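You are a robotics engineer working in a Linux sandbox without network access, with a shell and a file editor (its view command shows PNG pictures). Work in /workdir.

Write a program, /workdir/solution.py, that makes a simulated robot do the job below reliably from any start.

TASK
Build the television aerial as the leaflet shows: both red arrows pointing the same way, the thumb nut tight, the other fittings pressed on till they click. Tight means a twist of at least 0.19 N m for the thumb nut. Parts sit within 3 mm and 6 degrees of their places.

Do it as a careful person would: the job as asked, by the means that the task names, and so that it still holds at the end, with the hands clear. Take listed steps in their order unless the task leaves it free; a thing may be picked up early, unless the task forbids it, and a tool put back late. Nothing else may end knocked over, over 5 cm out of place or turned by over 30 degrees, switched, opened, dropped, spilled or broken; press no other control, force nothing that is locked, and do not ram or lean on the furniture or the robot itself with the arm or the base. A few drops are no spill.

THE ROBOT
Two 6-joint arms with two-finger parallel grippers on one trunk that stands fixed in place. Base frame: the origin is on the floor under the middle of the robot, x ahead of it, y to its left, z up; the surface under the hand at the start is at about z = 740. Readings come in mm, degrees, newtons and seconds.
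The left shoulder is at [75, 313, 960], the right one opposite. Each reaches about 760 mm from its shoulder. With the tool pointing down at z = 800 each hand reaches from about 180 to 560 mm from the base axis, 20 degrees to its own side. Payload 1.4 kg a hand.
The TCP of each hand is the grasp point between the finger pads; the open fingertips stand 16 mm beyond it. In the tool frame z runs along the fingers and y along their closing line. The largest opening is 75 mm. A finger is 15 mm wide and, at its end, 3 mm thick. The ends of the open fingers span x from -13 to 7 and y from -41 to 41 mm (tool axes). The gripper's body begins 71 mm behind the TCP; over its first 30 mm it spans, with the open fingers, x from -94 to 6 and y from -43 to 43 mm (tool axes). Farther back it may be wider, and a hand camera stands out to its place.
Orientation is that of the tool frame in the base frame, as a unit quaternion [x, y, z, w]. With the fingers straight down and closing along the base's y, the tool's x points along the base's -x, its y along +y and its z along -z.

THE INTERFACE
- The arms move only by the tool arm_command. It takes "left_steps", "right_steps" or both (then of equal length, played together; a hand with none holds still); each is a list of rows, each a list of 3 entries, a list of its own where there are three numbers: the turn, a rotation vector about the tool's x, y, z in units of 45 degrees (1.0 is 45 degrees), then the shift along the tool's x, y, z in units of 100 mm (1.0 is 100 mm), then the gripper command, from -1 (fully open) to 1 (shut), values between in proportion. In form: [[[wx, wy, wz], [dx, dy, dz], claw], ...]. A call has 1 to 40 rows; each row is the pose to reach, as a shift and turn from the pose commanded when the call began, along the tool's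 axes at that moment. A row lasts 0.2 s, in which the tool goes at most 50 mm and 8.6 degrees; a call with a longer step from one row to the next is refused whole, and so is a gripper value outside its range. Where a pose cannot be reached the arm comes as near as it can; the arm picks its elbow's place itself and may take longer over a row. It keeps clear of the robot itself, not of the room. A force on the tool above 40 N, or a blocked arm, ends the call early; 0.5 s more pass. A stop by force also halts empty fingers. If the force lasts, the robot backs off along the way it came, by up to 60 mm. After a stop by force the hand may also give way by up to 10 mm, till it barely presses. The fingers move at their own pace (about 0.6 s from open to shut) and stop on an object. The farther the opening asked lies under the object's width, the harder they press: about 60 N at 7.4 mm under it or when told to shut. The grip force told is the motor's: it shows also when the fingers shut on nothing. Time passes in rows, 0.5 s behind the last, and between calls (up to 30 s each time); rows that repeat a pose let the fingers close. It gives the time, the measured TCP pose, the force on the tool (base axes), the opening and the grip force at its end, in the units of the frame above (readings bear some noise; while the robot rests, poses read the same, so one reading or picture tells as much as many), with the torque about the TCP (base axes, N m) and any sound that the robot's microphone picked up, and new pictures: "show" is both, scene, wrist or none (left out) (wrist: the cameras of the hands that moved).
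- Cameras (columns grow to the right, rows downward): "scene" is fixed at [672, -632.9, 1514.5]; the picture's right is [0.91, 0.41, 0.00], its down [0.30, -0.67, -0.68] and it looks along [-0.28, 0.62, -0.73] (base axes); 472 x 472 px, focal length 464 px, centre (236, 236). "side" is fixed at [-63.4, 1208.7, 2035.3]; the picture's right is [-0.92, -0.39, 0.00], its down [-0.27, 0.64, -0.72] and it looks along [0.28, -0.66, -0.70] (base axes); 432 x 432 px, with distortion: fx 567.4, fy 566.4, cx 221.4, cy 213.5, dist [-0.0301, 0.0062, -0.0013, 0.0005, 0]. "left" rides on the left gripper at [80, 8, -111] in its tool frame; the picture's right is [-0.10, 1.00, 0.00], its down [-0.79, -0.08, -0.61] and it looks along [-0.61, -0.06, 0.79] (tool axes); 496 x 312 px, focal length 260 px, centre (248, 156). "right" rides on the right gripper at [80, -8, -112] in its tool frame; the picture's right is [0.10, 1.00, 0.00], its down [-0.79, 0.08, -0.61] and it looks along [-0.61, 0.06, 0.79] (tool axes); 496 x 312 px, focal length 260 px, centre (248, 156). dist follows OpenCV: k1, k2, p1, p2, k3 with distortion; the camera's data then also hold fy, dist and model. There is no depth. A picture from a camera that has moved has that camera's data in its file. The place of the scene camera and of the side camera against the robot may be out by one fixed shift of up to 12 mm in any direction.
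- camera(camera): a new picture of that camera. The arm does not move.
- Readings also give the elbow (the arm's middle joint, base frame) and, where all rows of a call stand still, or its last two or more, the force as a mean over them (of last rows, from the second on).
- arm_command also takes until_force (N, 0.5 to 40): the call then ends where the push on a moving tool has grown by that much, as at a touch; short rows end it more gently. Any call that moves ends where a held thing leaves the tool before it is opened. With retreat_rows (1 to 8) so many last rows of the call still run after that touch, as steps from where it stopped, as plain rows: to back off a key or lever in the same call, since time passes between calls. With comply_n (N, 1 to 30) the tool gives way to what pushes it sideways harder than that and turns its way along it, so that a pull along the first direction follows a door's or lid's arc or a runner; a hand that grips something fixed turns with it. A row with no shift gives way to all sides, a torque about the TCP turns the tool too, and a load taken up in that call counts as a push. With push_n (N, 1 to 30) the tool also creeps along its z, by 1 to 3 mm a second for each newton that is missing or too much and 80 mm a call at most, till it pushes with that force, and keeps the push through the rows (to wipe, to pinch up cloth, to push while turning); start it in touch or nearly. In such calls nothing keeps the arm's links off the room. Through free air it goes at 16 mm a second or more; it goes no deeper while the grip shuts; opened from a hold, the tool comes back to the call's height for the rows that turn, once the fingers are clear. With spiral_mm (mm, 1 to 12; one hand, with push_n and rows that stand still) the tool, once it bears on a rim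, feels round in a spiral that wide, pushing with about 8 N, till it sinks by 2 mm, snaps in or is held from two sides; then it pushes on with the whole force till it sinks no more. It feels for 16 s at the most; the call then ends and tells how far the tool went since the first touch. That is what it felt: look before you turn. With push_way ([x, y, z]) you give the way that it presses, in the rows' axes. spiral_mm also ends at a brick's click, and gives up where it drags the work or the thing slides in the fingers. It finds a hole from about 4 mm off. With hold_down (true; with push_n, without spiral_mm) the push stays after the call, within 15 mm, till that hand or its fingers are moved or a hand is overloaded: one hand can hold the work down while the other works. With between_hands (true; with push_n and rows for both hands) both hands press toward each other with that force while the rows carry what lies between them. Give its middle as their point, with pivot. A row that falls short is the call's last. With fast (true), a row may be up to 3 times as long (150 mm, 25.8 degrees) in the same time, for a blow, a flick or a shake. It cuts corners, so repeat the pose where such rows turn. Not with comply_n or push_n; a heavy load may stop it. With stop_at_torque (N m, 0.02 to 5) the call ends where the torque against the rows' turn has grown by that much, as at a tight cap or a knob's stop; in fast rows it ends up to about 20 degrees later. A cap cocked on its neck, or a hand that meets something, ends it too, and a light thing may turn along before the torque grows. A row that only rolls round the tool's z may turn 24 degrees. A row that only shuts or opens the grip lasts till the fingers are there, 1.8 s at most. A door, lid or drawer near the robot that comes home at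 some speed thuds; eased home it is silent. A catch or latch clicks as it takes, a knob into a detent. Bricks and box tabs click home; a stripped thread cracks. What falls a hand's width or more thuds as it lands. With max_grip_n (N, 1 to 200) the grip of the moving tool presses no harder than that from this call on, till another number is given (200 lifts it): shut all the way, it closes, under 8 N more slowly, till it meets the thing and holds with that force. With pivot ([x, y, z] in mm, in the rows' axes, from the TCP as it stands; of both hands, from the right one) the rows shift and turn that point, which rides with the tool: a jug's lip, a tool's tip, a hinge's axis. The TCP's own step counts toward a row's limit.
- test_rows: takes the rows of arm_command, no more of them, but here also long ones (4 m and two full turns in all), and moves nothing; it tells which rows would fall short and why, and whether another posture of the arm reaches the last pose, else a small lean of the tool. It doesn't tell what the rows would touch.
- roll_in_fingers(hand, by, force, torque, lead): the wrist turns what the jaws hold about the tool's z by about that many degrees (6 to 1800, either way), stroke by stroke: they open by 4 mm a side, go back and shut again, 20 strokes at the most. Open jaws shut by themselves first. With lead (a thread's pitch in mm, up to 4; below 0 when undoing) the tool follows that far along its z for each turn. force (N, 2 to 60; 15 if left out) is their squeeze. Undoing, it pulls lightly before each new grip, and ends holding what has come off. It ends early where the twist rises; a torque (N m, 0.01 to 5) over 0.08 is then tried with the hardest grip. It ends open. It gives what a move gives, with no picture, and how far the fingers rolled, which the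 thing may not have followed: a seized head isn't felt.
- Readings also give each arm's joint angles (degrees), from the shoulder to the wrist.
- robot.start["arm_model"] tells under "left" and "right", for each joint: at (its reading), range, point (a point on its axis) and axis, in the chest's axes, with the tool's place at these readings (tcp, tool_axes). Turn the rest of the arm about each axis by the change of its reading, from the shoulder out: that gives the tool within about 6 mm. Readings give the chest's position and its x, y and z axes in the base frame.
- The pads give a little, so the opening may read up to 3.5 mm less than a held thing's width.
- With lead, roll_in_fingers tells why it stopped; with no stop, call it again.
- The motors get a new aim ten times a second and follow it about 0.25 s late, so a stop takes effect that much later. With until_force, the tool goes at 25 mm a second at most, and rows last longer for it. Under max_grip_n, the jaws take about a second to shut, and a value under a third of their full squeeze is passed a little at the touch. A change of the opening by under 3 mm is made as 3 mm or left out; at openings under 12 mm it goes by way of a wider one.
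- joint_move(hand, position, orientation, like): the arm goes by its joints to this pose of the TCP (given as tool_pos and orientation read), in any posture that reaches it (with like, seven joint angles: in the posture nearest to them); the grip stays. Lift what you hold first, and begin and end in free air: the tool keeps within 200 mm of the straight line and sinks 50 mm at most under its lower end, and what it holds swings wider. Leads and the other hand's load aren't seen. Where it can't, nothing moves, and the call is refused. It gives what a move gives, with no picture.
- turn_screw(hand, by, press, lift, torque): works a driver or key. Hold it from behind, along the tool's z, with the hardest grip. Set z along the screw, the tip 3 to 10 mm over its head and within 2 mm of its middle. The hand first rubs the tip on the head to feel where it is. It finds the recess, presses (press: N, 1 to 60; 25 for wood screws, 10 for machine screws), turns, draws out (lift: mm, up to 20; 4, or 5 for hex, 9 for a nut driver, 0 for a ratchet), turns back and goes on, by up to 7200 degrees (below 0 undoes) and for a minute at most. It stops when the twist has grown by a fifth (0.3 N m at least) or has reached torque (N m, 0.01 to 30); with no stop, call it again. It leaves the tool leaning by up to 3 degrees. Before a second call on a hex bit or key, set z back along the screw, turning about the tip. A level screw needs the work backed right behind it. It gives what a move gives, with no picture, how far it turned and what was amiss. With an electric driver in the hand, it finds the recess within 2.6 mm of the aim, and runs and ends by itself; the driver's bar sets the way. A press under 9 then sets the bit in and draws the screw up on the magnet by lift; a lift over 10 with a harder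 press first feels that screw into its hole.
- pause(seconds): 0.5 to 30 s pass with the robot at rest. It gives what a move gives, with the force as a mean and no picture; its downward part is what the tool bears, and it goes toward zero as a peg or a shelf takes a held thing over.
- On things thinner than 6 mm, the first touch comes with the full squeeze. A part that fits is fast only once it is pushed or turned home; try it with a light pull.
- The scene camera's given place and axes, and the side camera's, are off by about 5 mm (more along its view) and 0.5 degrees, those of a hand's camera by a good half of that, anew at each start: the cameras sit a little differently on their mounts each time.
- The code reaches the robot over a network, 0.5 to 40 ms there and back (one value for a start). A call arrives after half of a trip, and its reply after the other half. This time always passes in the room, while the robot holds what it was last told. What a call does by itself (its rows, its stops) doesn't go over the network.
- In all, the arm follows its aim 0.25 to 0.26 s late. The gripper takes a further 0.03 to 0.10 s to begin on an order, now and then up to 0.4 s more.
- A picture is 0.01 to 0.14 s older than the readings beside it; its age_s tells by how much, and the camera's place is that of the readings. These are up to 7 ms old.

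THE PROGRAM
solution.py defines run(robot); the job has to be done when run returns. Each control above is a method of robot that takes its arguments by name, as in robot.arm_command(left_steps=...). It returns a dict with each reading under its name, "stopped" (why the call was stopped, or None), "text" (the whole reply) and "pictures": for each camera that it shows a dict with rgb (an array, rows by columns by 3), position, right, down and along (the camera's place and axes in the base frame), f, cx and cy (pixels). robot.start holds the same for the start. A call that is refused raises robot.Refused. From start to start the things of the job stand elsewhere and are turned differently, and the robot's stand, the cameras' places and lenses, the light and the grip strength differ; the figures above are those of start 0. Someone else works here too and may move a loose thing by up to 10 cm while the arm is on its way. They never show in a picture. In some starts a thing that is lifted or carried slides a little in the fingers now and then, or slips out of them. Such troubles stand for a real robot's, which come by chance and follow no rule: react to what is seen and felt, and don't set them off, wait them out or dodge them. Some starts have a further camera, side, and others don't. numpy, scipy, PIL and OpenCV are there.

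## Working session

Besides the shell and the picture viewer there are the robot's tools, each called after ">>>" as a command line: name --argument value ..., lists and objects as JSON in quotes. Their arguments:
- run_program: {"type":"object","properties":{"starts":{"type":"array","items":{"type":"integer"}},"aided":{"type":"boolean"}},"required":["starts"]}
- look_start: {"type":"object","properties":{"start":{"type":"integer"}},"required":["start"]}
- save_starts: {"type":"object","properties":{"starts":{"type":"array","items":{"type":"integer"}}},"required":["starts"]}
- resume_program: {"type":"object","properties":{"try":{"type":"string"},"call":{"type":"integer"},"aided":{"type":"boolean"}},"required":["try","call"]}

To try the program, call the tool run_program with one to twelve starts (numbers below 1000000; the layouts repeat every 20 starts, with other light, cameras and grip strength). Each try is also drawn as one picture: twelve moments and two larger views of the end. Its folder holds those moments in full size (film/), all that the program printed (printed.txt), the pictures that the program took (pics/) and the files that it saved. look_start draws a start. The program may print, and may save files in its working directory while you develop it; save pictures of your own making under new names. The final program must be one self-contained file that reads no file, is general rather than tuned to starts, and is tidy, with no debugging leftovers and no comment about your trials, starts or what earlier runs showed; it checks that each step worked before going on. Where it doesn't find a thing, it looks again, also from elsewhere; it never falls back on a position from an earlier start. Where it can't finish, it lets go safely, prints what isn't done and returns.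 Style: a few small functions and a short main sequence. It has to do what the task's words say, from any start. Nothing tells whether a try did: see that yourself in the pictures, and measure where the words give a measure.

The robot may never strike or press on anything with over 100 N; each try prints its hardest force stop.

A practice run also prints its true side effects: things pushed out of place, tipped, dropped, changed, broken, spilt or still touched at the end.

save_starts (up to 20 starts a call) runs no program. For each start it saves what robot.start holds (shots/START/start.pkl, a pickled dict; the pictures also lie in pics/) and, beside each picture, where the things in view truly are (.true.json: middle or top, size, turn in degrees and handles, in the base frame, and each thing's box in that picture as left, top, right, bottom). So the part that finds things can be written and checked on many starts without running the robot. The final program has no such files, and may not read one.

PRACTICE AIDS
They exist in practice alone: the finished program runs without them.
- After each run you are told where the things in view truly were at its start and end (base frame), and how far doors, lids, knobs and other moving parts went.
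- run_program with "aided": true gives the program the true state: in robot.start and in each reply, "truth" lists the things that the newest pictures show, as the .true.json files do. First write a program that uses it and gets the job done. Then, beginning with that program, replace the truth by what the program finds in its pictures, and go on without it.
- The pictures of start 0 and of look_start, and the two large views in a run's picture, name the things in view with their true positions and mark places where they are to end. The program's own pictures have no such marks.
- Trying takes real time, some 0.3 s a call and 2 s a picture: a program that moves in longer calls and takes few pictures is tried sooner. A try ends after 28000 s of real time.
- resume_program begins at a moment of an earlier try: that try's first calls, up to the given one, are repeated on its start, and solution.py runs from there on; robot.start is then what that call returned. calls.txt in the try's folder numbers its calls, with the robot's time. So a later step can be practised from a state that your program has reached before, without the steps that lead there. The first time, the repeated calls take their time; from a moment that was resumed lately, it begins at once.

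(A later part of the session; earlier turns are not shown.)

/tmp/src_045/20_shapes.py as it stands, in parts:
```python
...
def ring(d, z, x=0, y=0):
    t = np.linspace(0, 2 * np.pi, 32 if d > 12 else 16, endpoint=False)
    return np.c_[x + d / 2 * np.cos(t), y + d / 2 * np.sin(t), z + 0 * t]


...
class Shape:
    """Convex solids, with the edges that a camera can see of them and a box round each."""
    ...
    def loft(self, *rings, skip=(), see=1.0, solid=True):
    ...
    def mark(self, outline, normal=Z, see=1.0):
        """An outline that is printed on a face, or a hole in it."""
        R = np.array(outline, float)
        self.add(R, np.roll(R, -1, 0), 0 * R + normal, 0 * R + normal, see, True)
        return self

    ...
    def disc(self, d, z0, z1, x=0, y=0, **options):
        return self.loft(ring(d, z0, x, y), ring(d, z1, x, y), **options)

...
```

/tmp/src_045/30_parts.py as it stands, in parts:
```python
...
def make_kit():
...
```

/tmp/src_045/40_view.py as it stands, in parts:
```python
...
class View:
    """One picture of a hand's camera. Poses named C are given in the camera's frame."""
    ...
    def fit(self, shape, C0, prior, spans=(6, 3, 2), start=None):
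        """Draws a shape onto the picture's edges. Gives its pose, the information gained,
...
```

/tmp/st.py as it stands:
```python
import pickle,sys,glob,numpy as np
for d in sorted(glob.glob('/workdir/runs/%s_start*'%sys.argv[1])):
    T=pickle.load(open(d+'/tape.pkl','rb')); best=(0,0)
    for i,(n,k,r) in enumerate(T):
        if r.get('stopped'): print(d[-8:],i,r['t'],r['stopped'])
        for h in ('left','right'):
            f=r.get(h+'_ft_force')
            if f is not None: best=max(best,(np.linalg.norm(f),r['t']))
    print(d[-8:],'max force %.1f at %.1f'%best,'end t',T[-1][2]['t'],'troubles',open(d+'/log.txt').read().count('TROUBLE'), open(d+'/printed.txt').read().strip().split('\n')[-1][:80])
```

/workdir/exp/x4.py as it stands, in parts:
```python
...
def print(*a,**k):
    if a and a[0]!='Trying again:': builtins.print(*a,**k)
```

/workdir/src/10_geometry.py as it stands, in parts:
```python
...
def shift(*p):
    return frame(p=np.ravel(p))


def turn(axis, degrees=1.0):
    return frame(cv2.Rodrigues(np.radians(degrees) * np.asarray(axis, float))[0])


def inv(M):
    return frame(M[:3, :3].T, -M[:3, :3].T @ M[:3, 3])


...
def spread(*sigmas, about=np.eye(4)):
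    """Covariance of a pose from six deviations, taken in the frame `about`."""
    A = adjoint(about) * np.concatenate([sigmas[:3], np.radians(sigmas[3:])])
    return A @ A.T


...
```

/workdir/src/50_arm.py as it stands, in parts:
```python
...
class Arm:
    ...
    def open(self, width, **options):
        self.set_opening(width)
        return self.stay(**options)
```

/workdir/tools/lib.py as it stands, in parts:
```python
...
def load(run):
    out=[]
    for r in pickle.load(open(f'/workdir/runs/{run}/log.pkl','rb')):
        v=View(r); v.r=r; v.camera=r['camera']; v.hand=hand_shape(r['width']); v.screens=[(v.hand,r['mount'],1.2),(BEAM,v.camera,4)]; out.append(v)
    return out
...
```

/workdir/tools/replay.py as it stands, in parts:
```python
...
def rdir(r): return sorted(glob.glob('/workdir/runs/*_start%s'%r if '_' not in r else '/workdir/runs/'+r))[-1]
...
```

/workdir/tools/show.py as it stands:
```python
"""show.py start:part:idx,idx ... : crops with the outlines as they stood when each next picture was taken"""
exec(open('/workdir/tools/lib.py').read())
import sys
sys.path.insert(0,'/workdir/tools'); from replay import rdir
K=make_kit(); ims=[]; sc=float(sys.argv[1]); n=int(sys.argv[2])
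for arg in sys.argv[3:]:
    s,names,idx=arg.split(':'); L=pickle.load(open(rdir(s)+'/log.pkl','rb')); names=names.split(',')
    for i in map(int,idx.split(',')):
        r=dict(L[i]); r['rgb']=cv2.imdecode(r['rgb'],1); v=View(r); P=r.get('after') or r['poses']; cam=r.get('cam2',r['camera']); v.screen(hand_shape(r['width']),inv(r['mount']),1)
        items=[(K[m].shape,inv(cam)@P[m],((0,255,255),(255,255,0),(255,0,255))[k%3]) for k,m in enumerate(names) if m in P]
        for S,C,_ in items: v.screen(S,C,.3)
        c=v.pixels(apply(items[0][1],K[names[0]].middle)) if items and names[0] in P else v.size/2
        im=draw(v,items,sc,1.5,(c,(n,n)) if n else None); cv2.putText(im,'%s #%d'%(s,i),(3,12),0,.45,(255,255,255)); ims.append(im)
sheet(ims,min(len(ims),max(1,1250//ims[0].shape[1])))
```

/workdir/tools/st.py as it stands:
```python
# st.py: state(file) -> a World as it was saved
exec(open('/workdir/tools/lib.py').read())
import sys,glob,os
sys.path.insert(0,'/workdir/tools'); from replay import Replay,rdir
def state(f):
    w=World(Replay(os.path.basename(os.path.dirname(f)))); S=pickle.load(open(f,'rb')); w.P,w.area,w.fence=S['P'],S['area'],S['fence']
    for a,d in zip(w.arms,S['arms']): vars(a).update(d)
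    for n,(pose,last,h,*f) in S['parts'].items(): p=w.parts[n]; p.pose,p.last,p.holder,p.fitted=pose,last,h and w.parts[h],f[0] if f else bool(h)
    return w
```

>>> run_program --starts '[52,55,57,49,50,53,62]' --aided true

```text
start 52: the program ran to its end; ended at 2530 s after 1116 calls; force stops 0; side effects: none; picture: runs/047_start52/film.png
truly, at the start (base frame, mm): aerial foot middle [452.0, 12.0, 759.0], turned 57.0 degrees; aerial boom middle [263.0, 53.0, 749.0], turned -90.0 degrees; thick washer middle [286.0, -279.0, 750.0], turned 88.0 degrees; aerial mast middle [314.0, -192.0, 815.0], turned -91.0 degrees; gain knob middle [325.0, -374.0, 756.0], turned 153.0 degrees; thumb nut middle [343.0, -248.0, 755.0], turned -1.0 degrees; reflector grid middle [487.0, -276.0, 797.0], turned -1.0 degrees; loop dipole middle [407.0, -274.0, 760.0], turned -1.0 degrees; dipole lid middle [350.0, -311.0, 754.0], turned 85.0 degrees; director rod middle [319.0, 384.0, 760.0], turned -3.0 degrees; director rod middle [445.0, 377.0, 760.0], turned -3.0 degrees; director rod middle [277.0, 386.0, 760.0], turned -3.0 degrees; director rod middle [403.0, 379.0, 760.0], turned -3.0 degrees; director rod middle [235.0, 388.0, 760.0], turned -3.0 degrees; director rod middle [361.0, 382.0, 760.0], turned -3.0 degrees; director rod middle [506.0, 390.0, 755.0], turned 3.0 degrees
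truly, at the end (base frame, mm): aerial foot middle [399.0, 9.0, 759.0], turned 68.0 degrees; aerial boom middle [400.0, 13.0, 868.0], turned 67.0 degrees; thick washer middle [399.0, 9.0, 873.0], turned 82.0 degrees; aerial mast middle [399.0, 9.0, 815.0], turned 68.0 degrees; gain knob middle [389.0, -54.0, 776.0], turned -171.0 degrees; thumb nut middle [399.0, 9.0, 882.0], turned 57.0 degrees; reflector grid middle [330.0, -154.0, 919.0], turned 67.0 degrees; loop dipole middle [374.0, -270.0, 766.0], turned 17.0 degrees; dipole lid middle [346.0, -311.0, 754.0], turned 88.0 degrees; director rod middle [367.0, -66.0, 882.0], turned -113.0 degrees; director rod middle [381.0, -33.0, 882.0], turned 67.0 degrees; director rod middle [417.0, 52.0, 882.0], turned -114.0 degrees; director rod middle [430.0, 84.0, 882.0], turned -113.0 degrees; director rod middle [444.0, 117.0, 882.0], turned -112.0 degrees; director rod middle [457.0, 149.0, 882.0], turned 68.0 degrees; director rod middle [471.0, 181.0, 882.0], turned 67.0 degrees
FAILED dipole the dipole could not be put in place
rss 296 MB cpu 514 s wall 1986 s

start 55: the program ran to its end; ended at 8649 s after 4014 calls; force stops 0; side effects: none; picture: runs/047_start55/film.png
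truly, at the start (base frame, mm): aerial foot middle [563.0, 53.0, 759.0], turned 75.0 degrees; aerial boom middle [362.0, 15.0, 749.0], turned -94.0 degrees; thick washer middle [475.0, -289.0, 750.0], turned 37.0 degrees; aerial mast middle [462.0, -241.0, 815.0], turned -90.0 degrees; gain knob middle [488.0, -404.0, 756.0], turned 6.0 degrees; thumb nut middle [402.0, -331.0, 755.0], turned 90.0 degrees; reflector grid middle [637.0, -320.0, 797.0], turned 0.0 degrees; loop dipole middle [557.0, -320.0, 760.0], turned 0.0 degrees; dipole lid middle [452.0, -349.0, 754.0], turned 171.0 degrees; director rod middle [446.0, 322.0, 760.0], turned 1.0 degrees; director rod middle [646.0, 400.0, 751.0], turned 59.0 degrees; director rod middle [404.0, 321.0, 760.0], turned 1.0 degrees; director rod middle [516.0, 379.0, 755.0], turned 4.0 degrees; director rod middle [352.0, 338.0, 755.0], turned 11.0 degrees; director rod middle [488.0, 323.0, 760.0], turned 1.0 degrees; director rod middle [616.0, 280.0, 755.0], turned 15.0 degrees
truly, at the end (base frame, mm): aerial foot middle [605.0, -132.0, 759.0], turned 24.0 degrees; aerial boom middle [602.0, -134.0, 868.0], turned -154.0 degrees; thick washer middle [478.0, -28.0, 751.0], turned 132.0 degrees; aerial mast middle [605.0, -132.0, 815.0], turned -155.0 degrees; gain knob middle [554.0, -171.0, 776.0], turned 31.0 degrees; thumb nut middle [626.0, -206.0, 747.0], turned 159.0 degrees; reflector grid middle [337.0, -168.0, 746.0], turned -25.0 degrees; loop dipole middle [460.0, 22.0, 752.0], turned 27.0 degrees; dipole lid middle [450.0, -359.0, 754.0], turned 170.0 degrees; director rod middle [678.0, -97.0, 883.0], turned 25.0 degrees; director rod middle [615.0, -177.0, 775.0], turned 65.0 degrees; director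 rod middle [561.0, -355.0, 760.0], turned 90.0 degrees; director rod middle [495.0, 137.0, 752.0], turned 30.0 degrees; director rod middle [406.0, 207.0, 752.0], turned -149.0 degrees; director rod middle [382.0, 160.0, 752.0], turned -1.0 degrees; director rod middle [591.0, 324.0, 755.0], turned 12.0 degrees
FAILED nut the nut could not be put in place
FAILED dipole the dipole could not be put in place
FAILED reflector the reflector could not be put in place
FAILED red the red could not be put in place
FAILED orange the orange could not be put in place
FAILED yellow the yellow could not be put in place
FAILED green the green could not be put in place
FAILED blue the blue could not be put in place
FAILED purple the purple could not be put in place
FAILED white the white could not be put in place
rss 346 MB cpu 1006 s wall 5409 s

start 57: the program ran to its end; ended at 2075 s after 972 calls; force stops 0; side effects: none; picture: runs/047_start57/film.png
truly, at the start (base frame, mm): aerial foot middle [478.0, -79.0, 759.0], turned -126.0 degrees; aerial boom middle [313.0, -39.0, 749.0], turned -91.0 degrees; thick washer middle [421.0, -309.0, 750.0], turned -175.0 degrees; aerial mast middle [380.0, -298.0, 815.0], turned -90.0 degrees; gain knob middle [308.0, -288.0, 756.0], turned 116.0 degrees; thumb nut middle [400.0, -360.0, 755.0], turned 95.0 degrees; reflector grid middle [555.0, -378.0, 797.0], turned 0.0 degrees; loop dipole middle [475.0, -378.0, 760.0], turned 0.0 degrees; dipole lid middle [353.0, -438.0, 754.0], turned -152.0 degrees; director rod middle [411.0, 284.0, 760.0], turned 3.0 degrees; director rod middle [548.0, 253.0, 755.0], turned 6.0 degrees; director rod middle [371.0, 311.0, 755.0], turned 6.0 degrees; director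 rod middle [495.0, 288.0, 760.0], turned 3.0 degrees; director rod middle [295.0, 255.0, 751.0], turned 173.0 degrees; director rod middle [453.0, 286.0, 760.0], turned 3.0 degrees; director rod middle [578.0, 292.0, 760.0], turned 3.0 degrees
truly, at the end (base frame, mm): aerial foot middle [429.0, 24.0, 759.0], turned 102.0 degrees; aerial boom middle [428.0, 28.0, 868.0], turned 102.0 degrees; thick washer middle [429.0, 24.0, 873.0], turned 1.0 degrees; aerial mast middle [429.0, 24.0, 815.0], turned 102.0 degrees; gain knob middle [456.0, -33.0, 776.0], turned 161.0 degrees; thumb nut middle [429.0, 24.0, 882.0], turned 137.0 degrees; reflector grid middle [466.0, -150.0, 919.0], turned -78.0 degrees; loop dipole middle [455.0, -101.0, 882.0], turned 102.0 degrees; dipole lid middle [455.0, -101.0, 897.0], turned -78.0 degrees; director rod middle [446.0, -56.0, 882.0], turned -77.0 degrees; director rod middle [438.0, -20.0, 882.0], turned -78.0 degrees; director rod middle [419.0, 70.0, 882.0], turned 103.0 degrees; director rod middle [412.0, 104.0, 882.0], turned -78.0 degrees; director rod middle [405.0, 138.0, 882.0], turned -78.0 degrees; director rod middle [398.0, 172.0, 882.0], turned 102.0 degrees; director rod middle [391.0, 207.0, 882.0], turned -78.0 degrees
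rss 303 MB cpu 380 s wall 1753 s

start 49: the program ran to its end; ended at 4705 s after 1578 calls; force stops 1, the hardest at 40 N; side effects: none; picture: runs/047_start49/film.png
truly, at the start (base frame, mm): aerial foot middle [389.0, 62.0, 759.0], turned 48.0 degrees; aerial boom middle [223.0, 26.0, 749.0], turned -94.0 degrees; thick washer middle [315.0, -284.0, 750.0], turned 101.0 degrees; aerial mast middle [288.0, -243.0, 815.0], turned -89.0 degrees; gain knob middle [197.0, -447.0, 748.0], turned 7.0 degrees; thumb nut middle [255.0, -306.0, 755.0], turned 127.0 degrees; reflector grid middle [464.0, -321.0, 797.0], turned 1.0 degrees; loop dipole middle [384.0, -322.0, 760.0], turned 1.0 degrees; dipole lid middle [307.0, -386.0, 754.0], turned 107.0 degrees; director rod middle [296.0, 341.0, 760.0], turned -3.0 degrees; director rod middle [491.0, 325.0, 752.0], turned -4.0 degrees; director rod middle [255.0, 343.0, 760.0], turned -3.0 degrees; director rod middle [380.0, 337.0, 760.0], turned -3.0 degrees; director rod middle [206.0, 383.0, 755.0], turned 44.0 degrees; director rod middle [425.0, 353.0, 755.0], turned 169.0 degrees; director rod middle [464.0, 332.0, 760.0], turned -3.0 degrees
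truly, at the end (base frame, mm): aerial foot middle [356.0, -19.0, 759.0], turned 54.0 degrees; aerial boom middle [357.0, -17.0, 868.0], turned 53.0 degrees; thick washer middle [356.0, -19.0, 873.0], turned 78.0 degrees; aerial mast middle [356.0, -19.0, 815.0], turned -127.0 degrees; gain knob middle [331.0, -78.0, 776.0], turned -67.0 degrees; thumb nut middle [356.0, -19.0, 882.0], turned 32.0 degrees; reflector grid middle [247.0, -161.0, 919.0], turned -127.0 degrees; loop dipole middle [278.0, -121.0, 882.0], turned 52.0 degrees; dipole lid middle [278.0, -121.0, 897.0], turned -128.0 degrees; director rod middle [306.0, -84.0, 882.0], turned -127.0 degrees; director rod middle [327.0, -56.0, 882.0], turned 52.0 degrees; director rod middle [383.0, 17.0, 882.0], turned 53.0 degrees; director rod middle [405.0, 45.0, 882.0], turned 52.0 degrees; director rod middle [426.0, 73.0, 882.0], turned -128.0 degrees; director rod middle [464.0, 107.0, 877.0], turned -126.0 degrees; director rod middle [468.0, 129.0, 882.0], turned -128.0 degrees
FAILED purple the purple could not be put in place
rss 324 MB cpu 1099 s wall 3326 s

start 50: the program ran to its end; ended at 7578 s after 1922 calls; force stops 1, the hardest at 42 N; side effects: ae blue on the floor; picture: runs/047_start50/film.png
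truly, at the start (base frame, mm): aerial foot middle [360.0, -71.0, 759.0], turned 80.0 degrees; aerial boom middle [216.0, 19.0, 749.0], turned -82.0 degrees; thick washer middle [307.0, -312.0, 750.0], turned 25.0 degrees; aerial mast middle [280.0, -248.0, 815.0], turned -90.0 degrees; gain knob middle [219.0, -321.0, 756.0], turned -83.0 degrees; thumb nut middle [221.0, -268.0, 755.0], turned 36.0 degrees; reflector grid middle [455.0, -328.0, 797.0], turned 0.0 degrees; loop dipole middle [375.0, -328.0, 760.0], turned 0.0 degrees; dipole lid middle [316.0, -369.0, 754.0], turned -67.0 degrees; director rod middle [285.0, 332.0, 760.0], turned -2.0 degrees; director rod middle [411.0, 327.0, 760.0], turned -2.0 degrees; director rod middle [243.0, 333.0, 760.0], turned -2.0 degrees; director rod middle [369.0, 328.0, 760.0], turned -2.0 degrees; director rod middle [201.0, 335.0, 760.0], turned -2.0 degrees; director rod middle [327.0, 330.0, 760.0], turned -2.0 degrees; director rod middle [491.0, 377.0, 748.0], turned -20.0 degrees
truly, at the end (base frame, mm): aerial foot middle [353.0, -6.0, 759.0], turned 53.0 degrees; aerial boom middle [355.0, -3.0, 868.0], turned 53.0 degrees; thick washer middle [353.0, -6.0, 873.0], turned 51.0 degrees; aerial mast middle [353.0, -6.0, 815.0], turned -127.0 degrees; gain knob middle [328.0, -64.0, 776.0], turned 176.0 degrees; thumb nut middle [353.0, -6.0, 882.0], turned 70.0 degrees; reflector grid middle [246.0, -148.0, 919.0], turned 53.0 degrees; loop dipole middle [344.0, -327.0, 766.0], turned 20.0 degrees; dipole lid middle [312.0, -368.0, 754.0], turned -64.0 degrees; director rod middle [304.0, -71.0, 882.0], turned -127.0 degrees; director rod middle [326.0, -42.0, 882.0], turned -128.0 degrees; director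 rod middle [154.0, 330.0, 747.0], turned -166.0 degrees; director rod middle [402.0, 59.0, 882.0], turned -127.0 degrees; director rod middle [-129.0, 247.0, 12.0], turned 179.0 degrees; director rod middle [444.0, 115.0, 882.0], turned -127.0 degrees; director rod middle [465.0, 143.0, 882.0], turned 54.0 degrees
FAILED dipole the dipole could not be put in place
FAILED yellow the yellow could not be put in place
FAILED blue the blue could not be put in place
rss 439 MB cpu 2802 s wall 5746 s

start 53: the program ran to its end; ended at 9804 s after 4583 calls; force stops 0; side effects: none; picture: runs/047_start53/film.png
truly, at the start (base frame, mm): aerial foot middle [510.0, -7.0, 759.0], turned 57.0 degrees; aerial boom middle [303.0, -61.0, 749.0], turned -88.0 degrees; thick washer middle [378.0, -395.0, 750.0], turned 71.0 degrees; aerial mast middle [394.0, -345.0, 815.0], turned -89.0 degrees; gain knob middle [306.0, -379.0, 756.0], turned 133.0 degrees; thumb nut middle [336.0, -436.0, 755.0], turned 91.0 degrees; reflector grid middle [571.0, -422.0, 797.0], turned 1.0 degrees; loop dipole middle [490.0, -478.0, 760.0], turned 17.0 degrees; dipole lid middle [407.0, -465.0, 754.0], turned 1.0 degrees; director rod middle [393.0, 249.0, 760.0], turned 0.0 degrees; director rod middle [519.0, 249.0, 760.0], turned 0.0 degrees; director rod middle [351.0, 249.0, 760.0], turned 0.0 degrees; director rod middle [477.0, 249.0, 760.0], turned 0.0 degrees; director rod middle [309.0, 249.0, 760.0], turned 0.0 degrees; director rod middle [435.0, 249.0, 760.0], turned 0.0 degrees; director rod middle [589.0, 236.0, 752.0], turned 0.0 degrees
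truly, at the end (base frame, mm): aerial foot middle [449.0, -17.0, 759.0], turned 68.0 degrees; aerial boom middle [450.0, -15.0, 868.0], turned 67.0 degrees; thick washer middle [449.0, -18.0, 873.0], turned 22.0 degrees; aerial mast middle [449.0, -17.0, 815.0], turned 67.0 degrees; gain knob middle [440.0, -80.0, 776.0], turned -22.0 degrees; thumb nut middle [338.0, -13.0, 747.0], turned -168.0 degrees; reflector grid middle [341.0, 50.0, 789.0], turned 150.0 degrees; loop dipole middle [487.0, -411.0, 763.0], turned 149.0 degrees; dipole lid middle [407.0, -464.0, 754.0], turned 1.0 degrees; director rod middle [368.0, -255.0, 752.0], turned -17.0 degrees; director rod middle [431.0, -60.0, 882.0], turned 69.0 degrees; director rod middle [467.0, 25.0, 882.0], turned 67.0 degrees; director rod middle [475.0, 43.0, 877.0], turned -115.0 degrees; director rod middle [309.0, 250.0, 760.0], turned 0.0 degrees; director rod middle [435.0, 249.0, 760.0], turned 0.0 degrees; director rod middle [590.0, 236.0, 752.0], turned 0.0 degrees
FAILED nut the nut could not be put in place
FAILED dipole the dipole could not be put in place
FAILED reflector the reflector could not be put in place
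FAILED red the red could not be put in place
TimeoutError('wall clock')
rss 309 MB cpu 1080 s wall 5900 s

start 62: the program ran to its end; ended at 2612 s after 1115 calls; force stops 0; side effects: none; picture: runs/047_start62/film.png
truly, at the start (base frame, mm): aerial foot middle [509.0, 52.0, 759.0], turned -76.0 degrees; aerial boom middle [321.0, 117.0, 749.0], turned -91.0 degrees; thick washer middle [336.0, -275.0, 750.0], turned 162.0 degrees; aerial mast middle [385.0, -140.0, 815.0], turned -91.0 degrees; gain knob middle [423.0, -345.0, 748.0], turned -151.0 degrees; thumb nut middle [369.0, -201.0, 755.0], turned -33.0 degrees; reflector grid middle [559.0, -222.0, 797.0], turned -1.0 degrees; loop dipole middle [479.0, -221.0, 760.0], turned -1.0 degrees; dipole lid middle [393.0, -260.0, 754.0], turned -1.0 degrees; director rod middle [401.0, 425.0, 760.0], turned 2.0 degrees; director rod middle [527.0, 428.0, 760.0], turned 2.0 degrees; director rod middle [359.0, 423.0, 760.0], turned 2.0 degrees; director rod middle [480.0, 442.0, 755.0], turned 24.0 degrees; director rod middle [317.0, 422.0, 760.0], turned 2.0 degrees; director rod middle [443.0, 426.0, 760.0], turned 2.0 degrees; director rod middle [574.0, 381.0, 755.0], turned 166.0 degrees
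truly, at the end (base frame, mm): aerial foot middle [424.0, 24.0, 759.0], turned 76.0 degrees; aerial boom middle [425.0, 27.0, 867.0], turned 73.0 degrees; thick washer middle [424.0, 23.0, 872.0], turned -172.0 degrees; aerial mast middle [424.0, 24.0, 815.0], turned 77.0 degrees; gain knob middle [423.0, -40.0, 776.0], turned 92.0 degrees; thumb nut middle [424.0, 24.0, 882.0], turned 110.0 degrees; reflector grid middle [371.0, -146.0, 919.0], turned -107.0 degrees; loop dipole middle [446.0, -221.0, 766.0], turned 18.0 degrees; dipole lid middle [394.0, -260.0, 754.0], turned -1.0 degrees; director rod middle [399.0, -55.0, 882.0], turned 72.0 degrees; director rod middle [410.0, -20.0, 882.0], turned -108.0 degrees; director rod middle [437.0, 68.0, 882.0], turned 73.0 degrees; director rod middle [447.0, 101.0, 882.0], turned -107.0 degrees; director rod middle [458.0, 135.0, 882.0], turned 72.0 degrees; director rod middle [468.0, 168.0, 882.0], turned 73.0 degrees; director rod middle [478.0, 201.0, 882.0], turned -107.0 degrees
FAILED dipole the dipole could not be put in place
rss 296 MB cpu 572 s wall 2120 s
```

```bash
cd /workdir; sed -i 's/6000/3000/g' exp/dbg.py; for s in 52 55 57 49 50 53 62; do echo "== $s"; awk '/DROP/{n=$3;t=$1} /has slipped/{p=$0; sub(/.*T\(/,"",p); split(p,a," "); d[n]=a[4+1]} /SITS|FAILED/{ if(n!="") printf "%s:%s:%ds%s ", n, d[n], $1-t, ($2=="FAILED"?"!!":""); n=""} /SAVED nut/{if(n=="nut"){printf "%s:%s:%ds ", n, d[n], $1-t; n=""}}' runs/047_start$s/log.txt; echo; done; ./seg 52 "DROP dipole" "FAILED" 150 | head -14
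```

```text
== 52
knob:t0:48s boom:t0:100s washer:t0:47s nut:t0:296s dipole:t90:209s!! reflector:t68:201s red:t90:221s orange:t127:212s yellow:t0:131s green:t105:130s blue:t90:126s purple:t90:122s white:t0:52s 
== 55
knob:t0:44s boom:t0:54s washer:t0:48s dipole:t11:1811s!! reflector:t0:1863s!! red:t0:732s!! orange:t90:950s!! yellow:t0:191s!! green:t0:139s!! blue:t0:145s!! purple:t0:232s!! 
== 57
knob:t0:47s boom:t0:111s washer:t0:44s nut:t0:298s dipole:t9:65s reflector:t0:49s lid:t0:60s red:t78:81s orange:t0:167s yellow:t0:52s green:t0:47s blue:t90:137s purple:t90:83s white:t90:171s 
== 49
knob:t0:74s boom:t0:122s washer:t0:41s nut:t0:257s dipole:t0:54s reflector:t88:127s lid:t0:44s red:t90:241s orange:t0:53s yellow:t103:276s green:t90:162s blue:t0:62s purple:t0:2205s!! white:t73:239s 
== 50
mast:t0:107s knob:t0:90s boom:t0:58s washer:t0:43s nut:t0:274s dipole:t90:176s!! reflector:t68:110s red:t68:226s orange:t90:120s yellow:t90:3567s!! green:t0:38s purple:t0:49s white:t0:91s 
== 53
knob:t90:91s boom:t0:60s washer:t0:44s nut:t180:1329s!! dipole:t0:1880s!! reflector:t0:2214s!! red:t180:1466s!! yellow:t90:1406s 
== 62
knob:t0:71s boom:t0:94s washer:t0:42s nut:t0:348s dipole:t90:206s!! reflector:t91:259s red:t90:300s orange:t0:46s yellow:t0:60s green:t0:69s blue:t90:113s purple:t180:198s white:t0:53s 
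 754.1 DROP dipole T(401 -270 872 y-2 t0 z860)
 755.0 ! right None ['heard: thud'] False [0.6 -0.6 -0.7] 40.5
 757.3 TROUBLE the dipole has slipped dipole(400 -271 874 y178 t1) T(374 -270 766 y23 t90 z748)
 773.6 examine True dipole(372 -270 766 y119 t90) T(374 -270 766 y23 t90 z748) #104 q0.72 lead1.13 odds0.0 n3
 778.0 examine True lid(344 -312 754 y88 t0) T(346 -311 754 y88 t0 z748) #105 q0.77 lead2.53 odds0.0 n1
 778.0 TROUBLE no way was found to move the dipole dipole(372 -269 766 y126 t90) T(374 -270 766 y23 t90 z748)
 788.6 examine True dipole(372 -270 766 y-136 t90) T(374 -270 766 y23 t90 z748) #107 q0.71 lead1.11 odds0.0 n2
 792.7 examine True lid(344 -312 754 y88 t0) T(346 -311 754 y88 t0 z748) #108 q0.81 lead2.14 odds0.0 n1
 792.7 TROUBLE no way was found to move the dipole dipole(372 -270 766 y-134 t90) T(374 -270 766 y23 t90 z748)
 803.9 examine True dipole(372 -270 766 y-125 t90) T(374 -270 766 y23 t90 z748) #110 q0.68 lead1.11 odds0.0 n2
 808.2 examine True lid(345 -311 754 y89 t0) T(346 -311 754 y88 t0 z748) #111 q0.63 lead1.53 odds0.0 n1
 808.2 TROUBLE no way was found to move the dipole dipole(371 -270 766 y-127 t90) T(374 -270 766 y23 t90 z748)
 823.9 examine True dipole(372 -269 766 y-149 t90) T(374 -270 766 y23 t90 z748) #114 q0.69 lead1.06 odds0.0 n3
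 828.6 examine True lid(344 -312 754 y88 t0) T(346 -311 754 y88 t0 z748) #115 q0.78 lead2.13 odds0.0 n1
```

```bash
cd /workdir && ./seg 55 "SAVED washer" "FAILED nut" 160 | grep -v "twist\|above" | head -60
```

```text
 512.8 examine True nut(400 -329 757 y-2 t0) T(403 -331 755 y90 t0 z748) #76 q0.79 lead4.44 odds3.0 n2
 512.8 plan nut right final 26.3 [42.3 42.3] [-2 28 123 24 19 74] [36 44 64 55 9 28] cpu0.1
 515.3 see #77 nut0.76
 516.7 see #78 nut0.75
 520.3 hold 26.6 [-0.7 -0.4 -0.6] [0.19 -0.71 0.2 -0.04 -0.01 0 ]
 522.7 load #79 nut0.79 [-0.06 0.02 0.04 0.7 0.62 0.04] 26.6
 524.8 ! right stopped in row 5 (right hand): the held thing left the tool; the commanded pose is now the measured one ['heard: thud'] False [-0.2 -0.4 0.1] 0.0
 526.1 TROUBLE the nut has slipped nut(395 -327 869 y-1 t2) T(359 -305 751 y-7 t162 z740)
 544.6 examine True nut(357 -304 749 y0 t18) T(359 -305 751 y-7 t162 z740) #83 q0.56 lead2.27 odds4.5 n3
 544.6 plan nut right final 26.3 [37.3 42.3] [-1 16 150 -2 -15 -91] [34 45 63 56 -11 -31] cpu0.3
 549.4 see #84 foot0.70 nut0.52
 550.8 see #85 foot0.65 nut0.50
 554.5 hold 26.2 [-1.9 0.1 4.8] [0 2.01 -3.67 0.45 -0 0 ]
 557.1 load #86 foot0.71 nut0.44 [0.24 0.76 -0.06 3.36 -0.91 0.07] 26.2
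 561.8 load #87 foot0.79 boom0.80 nut0.42 [0.29 0.87 -0.22 3.42 -1.12 0.09] 26.2 E[2  -0.4 -3.5]
 563.6 load #88 foot0.79 boom0.80 nut0.41 [0.35 0.9 -0.32 3.12 -1.27 0.11] 26.2 E[1.7 -0.4 -3.9]
 577.6 fast False [-4.82 5.52 12.26 1.49 1.82 -0.02] T(478 -14 899 y-97 t177 z891)
 581.4 load #89 foot0.79 boom0.80 nut0.48 [0.36 1.01 -0.41 3.28 -1.32 0.18] 26.2 E[0.6 -0.6 -3.8]
 592.3 fast False [-5.75 5.9 16.49 1.94 1.65 -0.03] T(479 -13 903 y-97 t177 z895)
 596.3 load #90 foot0.79 boom0.79 nut0.34 [0.36 1.01 -0.41 3.28 -1.32 0.18] 26.2 E[0.6 -0.8 -3.4]
 607.2 fast False [-7.98 9.11 22.05 2.64 2.49 -0.06] T(482 -12 909 y-97 t176 z901)
 611.0 load #91 foot0.79 boom0.79 nut0.48 [0.27 1.05 -0.38 3.53 -1.42 0.26] 26.2 E[0.7 -0.5 -3.4]
 623.9 fast False [-5.09 5.8 16.09 1.31 1.57 -0.02] T(479 -15 902 y-96 t178 z895)
 627.7 load #92 foot0.79 boom0.78 nut0.39 [0.28 1.05 -0.48 3.46 -1.39 0.32] 26.2 E[1.2 -0.3 -3.5]
 639.5 fast False [-6.54 8.73 16.36 1.97 2.2 -0.04] T(480 -11 903 y-96 t177 z895)
 643.3 load #93 foot0.77 boom0.79 nut0.40 [0.33 0.93 -0.54 2.88 -1.5 0.4 ] 26.2 E[1.4 -0.7 -4 ]
 657.0 fast False [-4.86 4.59 11.96 2.31 1.65 -0.03] T(477 -13 898 y-96 t176 z890)
 660.0 TROUBLE the thread doesn't take the nut nut(471 -15 896 y-14 t1) T(471 -16 900 y-16 t178 z893)
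 669.0 load #94 foot0.64 nut0.44 [0.35 1.08 -0.46 3.47 -1.49 0.43] 26.2
 677.9 examine True nut(491 -304 755 y1 t0) T(497 -305 755 y-77 t180 z748) #95 q0.62 lead1.50 odds1.5 n1
 677.9 plan nut right final 26.3 [42.3 42.3] [-3 46 90 45 -20 -94] [35 43 66 52 -1 -2] cpu0.1
 682.5 TROUBLE the nut isn't where it was nut(491 -304 755 y1 t0) T(497 -305 755 y-77 t180 z748)
 697.1 examine True nut(493 -303 755 y1 t0) T(497 -305 755 y-77 t180 z748) #99 q0.54 lead3.74 odds4.5 n3
 697.1 plan nut right final 26.3 [42.3 42.3] [-1 40 103 20 -10 -31] [37 49 55 67 17 59] cpu0.1
 704.9 see #100 foot0.70 nut0.55
 706.5 see #101 foot0.70 nut0.52
 710.7 hold 26.6 [-0.2 -0.2 1.5] [-0.77 -0.44 -1.56 -0.05 0.08 -0 ]
 713.1 load #102 foot0.70 nut0.32 [0.07 -0.18 -0.4 -0.96 0.97 0.03] 26.6
 718.1 load #103 foot0.83 boom0.77 nut0.40 [0.14 -0.11 -0.57 -1.23 1.66 0.07] 26.6 E[0.7 -3.9 -1.5]
 719.9 load #104 foot0.84 boom0.76 nut0.44 [0.14 -0.11 -0.57 -1.23 1.66 0.07] 26.6 E[0.1 -3.5 -1.5]
 733.5 fast False [6.09 9.01 22.92 3.13 -1.17 0.03] T(485 -15 907 y-117 t175 z899)
 737.3 load #105 foot0.87 boom0.79 nut0.37 [0.29 0.06 -0.75 -1.25 1.59 0.09] 26.6 E[-0.3 -3  -1.4]
 748.1 fast False [5.39 6.55 19.47 2.63 -1.51 0.03] T(482 -16 904 y-117 t176 z895)
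 752.0 load #106 foot0.87 boom0.74 nut0.40 [0.38 0.19 -0.96 -1.1 1.75 0.14] 26.6 E[-0.3 -3.2 -1.6]
 762.9 fast False [5.64 7.54 23.41 2.48 -0.99 0.02] T(483 -16 908 y-117 t176 z900)
 766.7 load #107 foot0.88 boom0.78 nut0.39 [0.58 0.35 -1.13 -0.97 1.6 0.2 ] 26.6 E[0.8 -2.7 -2.4]
 778.7 fast False [2.98 9.87 15.78 2.62 -1.18 0.03] T(483 -13 901 y-117 t176 z892)
 782.5 load #108 foot0.85 boom0.77 nut0.40 [0.63 0.38 -1.26 -1.19 1.8 0.22] 26.6 E[-0.1 -2  -1.9]
 795.2 fast False [2.38 4.97 22.85 2.4 -0.92 0.02] T(479 -16 908 y-117 t176 z900)
 799.0 load #109 foot0.87 mast0.66 boom0.74 nut0.39 [0.76 0.44 -1.43 -1.09 1.62 0.25] 26.6 E[0.4 -2.6 -2.2]
 810.8 fast False [5.61 11.48 22.71 3 -1.71 0.04] T(484 -12 908 y-117 t175 z899)
 813.7 TROUBLE the thread doesn't take the nut nut(471 -15 898 y42 t0) T(472 -14 901 y-37 t179 z893)
 821.8 load #110 foot0.69 nut0.42 [0.79 0.45 -1.59 -1.25 1.99 0.3 ] 26.6
 847.9 examine True nut(389 121 747 y59 t0) T(394 120 747 y-19 t178 z740) #112 q0.60 lead1.97 odds3.0 n2
 847.9 plan nut right final 26.3 [42.3 42.3] [53 61 64 35 -2 -6] [34 49 54 68 -18 -62] cpu0.1
 859.0 see #113 foot0.75 nut0.53
 860.5 see #114 foot0.68 nut0.47
 864.2 hold 26.6 [0.6 -0.3 -0.1] [-0.2 -0 -1.87 -0 0.47 0 ]
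 866.6 load #115 foot0.71 nut0.39 [0.03 -0.06 -0.27 0.45 -1.23 0.05] 26.6
 872.5 load #116 foot0.82 boom0.74 nut0.43 [0.03 -0.06 -0.27 0.44 -1.23 0.05] 26.6 E[0  -4.8 -1.4]
```

```bash
cd /workdir && ./seg 53 "DROP nut" "FAILED nut" 150 | grep -v "twist\|above\| see \| load " | head -40
```

```text
 479.5 DROP nut T(330 -436 869 y92 t0 z862)
 480.7 ! right None ['heard: thud'] False [-1.1 0.7 -0.1] 31.4
 482.9 TROUBLE the nut has slipped nut(329 -437 874 y1 t2) T(286 -429 747 y75 t180 z740)
 496.1 examine True nut(282 -431 747 y6 t1) T(286 -429 747 y75 t180 z740) #81 q0.61 lead3.52 odds3.0 n2
 496.1 plan nut right final 26.3 [42.3 42.3] [-40 19 145 8 -28 -74] [34 33 86 34 -11 -16] cpu0.2
 508.1 hold 26.6 [-2.9 -0.2 6.4] [1.71 0.99 -3.79 0.07 -0.13 0 ]
 530.0 fast False [5.44 9.35 17.67 3.36 -1.7 0.05] T(459 -13 903 y29 t177 z895)
 546.5 fast False [3.95 8.23 22.41 2.5 -1.03 0.02] T(458 -13 908 y29 t177 z900)
 563.0 fast False [6.68 12.01 15.45 2.93 -1.11 0.03] T(462 -12 901 y29 t177 z894)
 577.7 fast False [5.72 11.09 14.78 3.4 -1.41 0.04] T(460 -13 900 y28 t177 z893)
 595.3 fast False [4.53 9.22 17.94 2.93 -1.33 0.03] T(457 -12 904 y29 t178 z897)
 610.0 fast False [5.37 9.93 13.01 2.89 -1.11 0.03] T(458 -12 900 y28 t178 z892)
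 612.9 TROUBLE the thread doesn't take the nut nut(449 -18 894 y44 t0) T(447 -16 900 y109 t176 z892)
 634.8 examine True nut(515 -234 747 y62 t0) T(517 -232 747 y124 t180 z740) #94 q0.64 lead3.25 odds3.0 n2
 634.8 plan nut right final 26.3 [42.3 42.3] [8 48 91 23 -8 -23] [34 47 59 65 -18 -62] cpu0.1
 638.1 TROUBLE the nut isn't where it was nut(515 -233 747 y62 t0) T(517 -232 747 y124 t180 z740)
 654.6 examine True nut(515 -232 747 y0 t0) T(517 -232 747 y124 t180 z740) #98 q0.58 lead6.23 odds4.5 n3
 654.6 plan nut right final 26.3 [42.3 42.3] [6 54 77 46 -20 -83] [36 41 71 49 5 13] cpu0.1
 667.4 hold 26.2 [-0.1 0.7 1.2] [0 0.58 -0.31 0.12 -0 -0 ]
 687.9 fast False [-7.03 10.88 18 2.89 2.75 -0.07] T(466 -13 901 y23 t175 z893)
 705.5 fast False [-5.85 8.61 19.54 2.55 2.06 -0.05] T(464 -15 902 y24 t176 z894)
 722.8 fast False [-5.72 9.22 19.65 3.19 2.19 -0.06] T(465 -15 902 y23 t175 z894)
 740.7 fast False [-8.28 8.72 22.31 2.51 2.48 -0.05] T(464 -12 905 y23 t176 z897)
 756.3 fast False [-4.81 10.59 25.41 2.62 2.04 -0.05] T(466 -15 909 y23 t176 z901)
 773.9 fast False [-7.54 9.92 17.72 2.68 2.53 -0.06] T(464 -12 901 y23 t176 z893)
 776.8 TROUBLE the thread doesn't take the nut nut(450 -17 895 y-20 t0) T(450 -11 896 y103 t179 z889)
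 808.4 examine True nut(333 -289 747 y-3 t0) T(334 -289 747 y-57 t180 z740) #112 q0.55 lead2.56 odds4.5 n3
 808.4 plan nut right final 26.3 [42.3 42.3] [-7 20 145 1 -27 -60] [42 47 61 66 29 77] cpu0.1
 817.6 hold 26.2 [-0.8 0.5 3.7] [-0.13 -0.23 -2.62 -0.07 0.04 -0 ]
 841.7 fast False [-2.8 14.15 17.31 4.46 0.52 -0.02] T(463 -9 902 y-126 t177 z895)
 856.6 fast False [-1.68 12.35 22.03 3.81 0.07 -0 ] T(462 -12 907 y-127 t177 z899)
 871.4 fast False [-3.06 5.58 11.18 1.49 0.48 -0.01] T(456 -12 896 y-126 t179 z889)
 888.1 fast False [-1.51 13.55 19.11 3.3 0.68 -0.02] T(464 -12 905 y-127 t177 z897)
 906.1 fast False [-2.5 11.49 18.95 3.79 1.03 -0.03] T(461 -11 904 y-127 t177 z896)
 922.7 fast False [-2.18 16.37 19.84 4.83 0.65 -0.03] T(466 -10 905 y-127 t176 z897)
 925.6 TROUBLE the thread doesn't take the nut nut(450 -18 895 y12 t0) T(450 -14 898 y-47 t178 z891)
 955.6 examine True nut(332 -288 747 y-121 t0) T(335 -287 747 y-179 t180 z740) #127 q0.58 lead4.23 odds4.5 n3
 955.6 plan nut right final 26.3 [42.3 42.3] [-13 25 138 16 -10 93] [45 47 62 70 10 -98] cpu0.1
 969.7 hold 26.6 [-0.7 -1 6.2] [-0.32 -0.09 -2.38 -0.01 0.03 0 ]
 990.9 fast False [-10.84 0.59 19.44 0.64 2.78 -0.02] T(452 -8 904 y-155 t175 z896)
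```

```bash
cd /workdir && python tools/show.py 3.0 150 047_start55:nut:76,77,81,82,83,95,98,99 047_start53:nut:80,81,93,94,97,98,112 046_start41:nut:58 && echo ok
```

```text
ok
```

View /workdir/v/a.png

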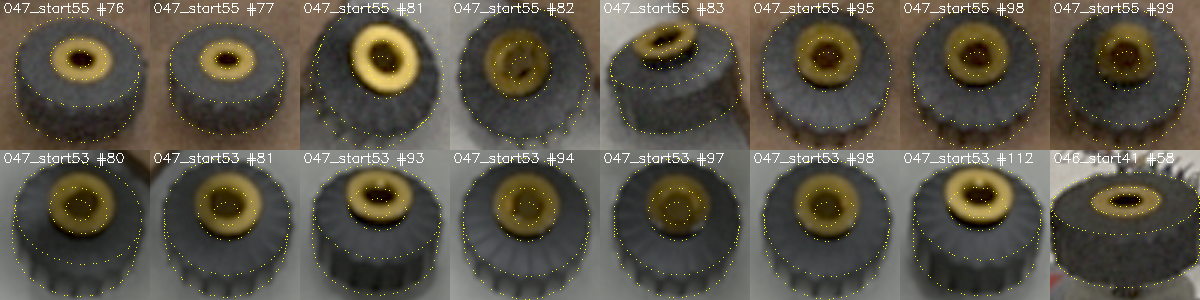

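```bash
cd /workdir && sed -n '/^class Shape/,/^def hand_shape/p' src/20_shapes.py | grep -A12 "def loft\|def disc\|def mark" | head -48; cat > /tmp/nu.py <<'E'
exec(open('/workdir/tools/st.py').read())
K=make_kit(); obs=[]
for run,idx in (('047_start55',(95,98,99,111,112)),('047_start53',(80,81,93,94,97,98,111,112,126,127))):
    L=pickle.load(open(rdir(run)+'/log.pkl','rb'))
    for i in idx:
        r=dict(L[i]); r['rgb']=cv2.imdecode(r['rgb'],1); v=View(r); P=(r.get('after') or {}).get('nut')
        if P is None: continue
        obs.append((v,inv(r['cam2'])@P@shift(0,0,14)@turn(X,180)))
def build(D,h,h2,d,R): return Shape().loft(ring(R,h2),ring(26.1,h),ring(26.1,14)).disc(D,0,h2).mark(ring(d,0),-Z)
def score(t):
    S=build(*t); return np.mean([v.fit(S,C,np.linalg.inv(spread(2,2,.6,.6,.6,1)),(5,3,2,2),C)[2] for v,C in obs])
t=np.array([12,4,3.5,6,14.]); best=score(t); print(len(obs),best)
for st in (1,.5,.25):
    for _ in range(2):
        for k in range(5):
            for s in (st,-st):
                u=t.copy(); u[k]+=s*(2 if k==4 else 1)
                if u[2]>u[1]-.01 or u[4]<u[0]: continue
                q=score(u)
                if q>best: best,t=q,u
    print(t,best)
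E
python /tmp/nu.py
```

```text
    def loft(self, *rings, skip=(), see=1.0, solid=True):
        V = np.array(rings, float)
        W, middle = np.roll(V, -1, 1), V.mean((0, 1))
        N = unit(np.cross(W[1:] - V[:-1], V[1:] - W[:-1]))
        N *= np.sign(((V[1:] + W[:-1] - 2 * middle) * N).sum(-1))[..., None]
        caps = []
        for R in (V[0], V[-1]):
            n = unit(np.cross(R - R.mean(0), np.roll(R, -1, 0) - R.mean(0)).sum(0))
            caps.append(n * np.sign(n @ (R[0] - middle)))
        faces = np.r_[N.reshape(-1, 3), caps]
        if solid:
            self.solids.append(np.c_[faces, -(V.reshape(-1, 3) @ faces.T).max(0)])
        self.boxes = np.r_[self.boxes, [cuboid(V.min((0, 1)), V.max((0, 1)))]]
--
    def mark(self, outline, normal=Z, see=1.0):
        """An outline that is printed on a face, or a hole in it."""
        R = np.array(outline, float)
        self.add(R, np.roll(R, -1, 0), 0 * R + normal, 0 * R + normal, see, True)
        return self

    def box(self, a, b, z0, z1, x=0, y=0, r=0, **options):
        return self.loft(rect(a, b, z0, x, y, r), rect(a, b, z1, x, y, r), **options)

    def disc(self, d, z0, z1, x=0, y=0, **options):
        return self.loft(ring(d, z0, x, y), ring(d, z1, x, y), **options)

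    def bar(self, d, a, b, **options):
        R = apply(aligning(Z, unit(np.subtract(b, a))), ring(d, 0))
        return self.loft(R + a, R + b, **options)


def finger_rings(width, stroke=0):
    for s in (1, -1):
        yield [np.array([[6.8, s * (width / 2 + inner), z], [6.8, s * ((width + stroke) / 2 + outer), z],
                         [far, s * ((width + stroke) / 2 + outer), z], [far, s * (width / 2 + inner), z]])
               for far, inner, outer, z in ((-4.7, -.2, 2.6, 15.8), (-28.4, .8, 7.2, -10.3),
15 0.5426377957385686
[13.   4.   3.5  7.  14. ] 0.6165464309496909
[13.5  4.   2.5  6.5 14. ] 0.6234388516566132
[13.5   4.    2.75  6.75 14.  ] 0.6245226143484296
```

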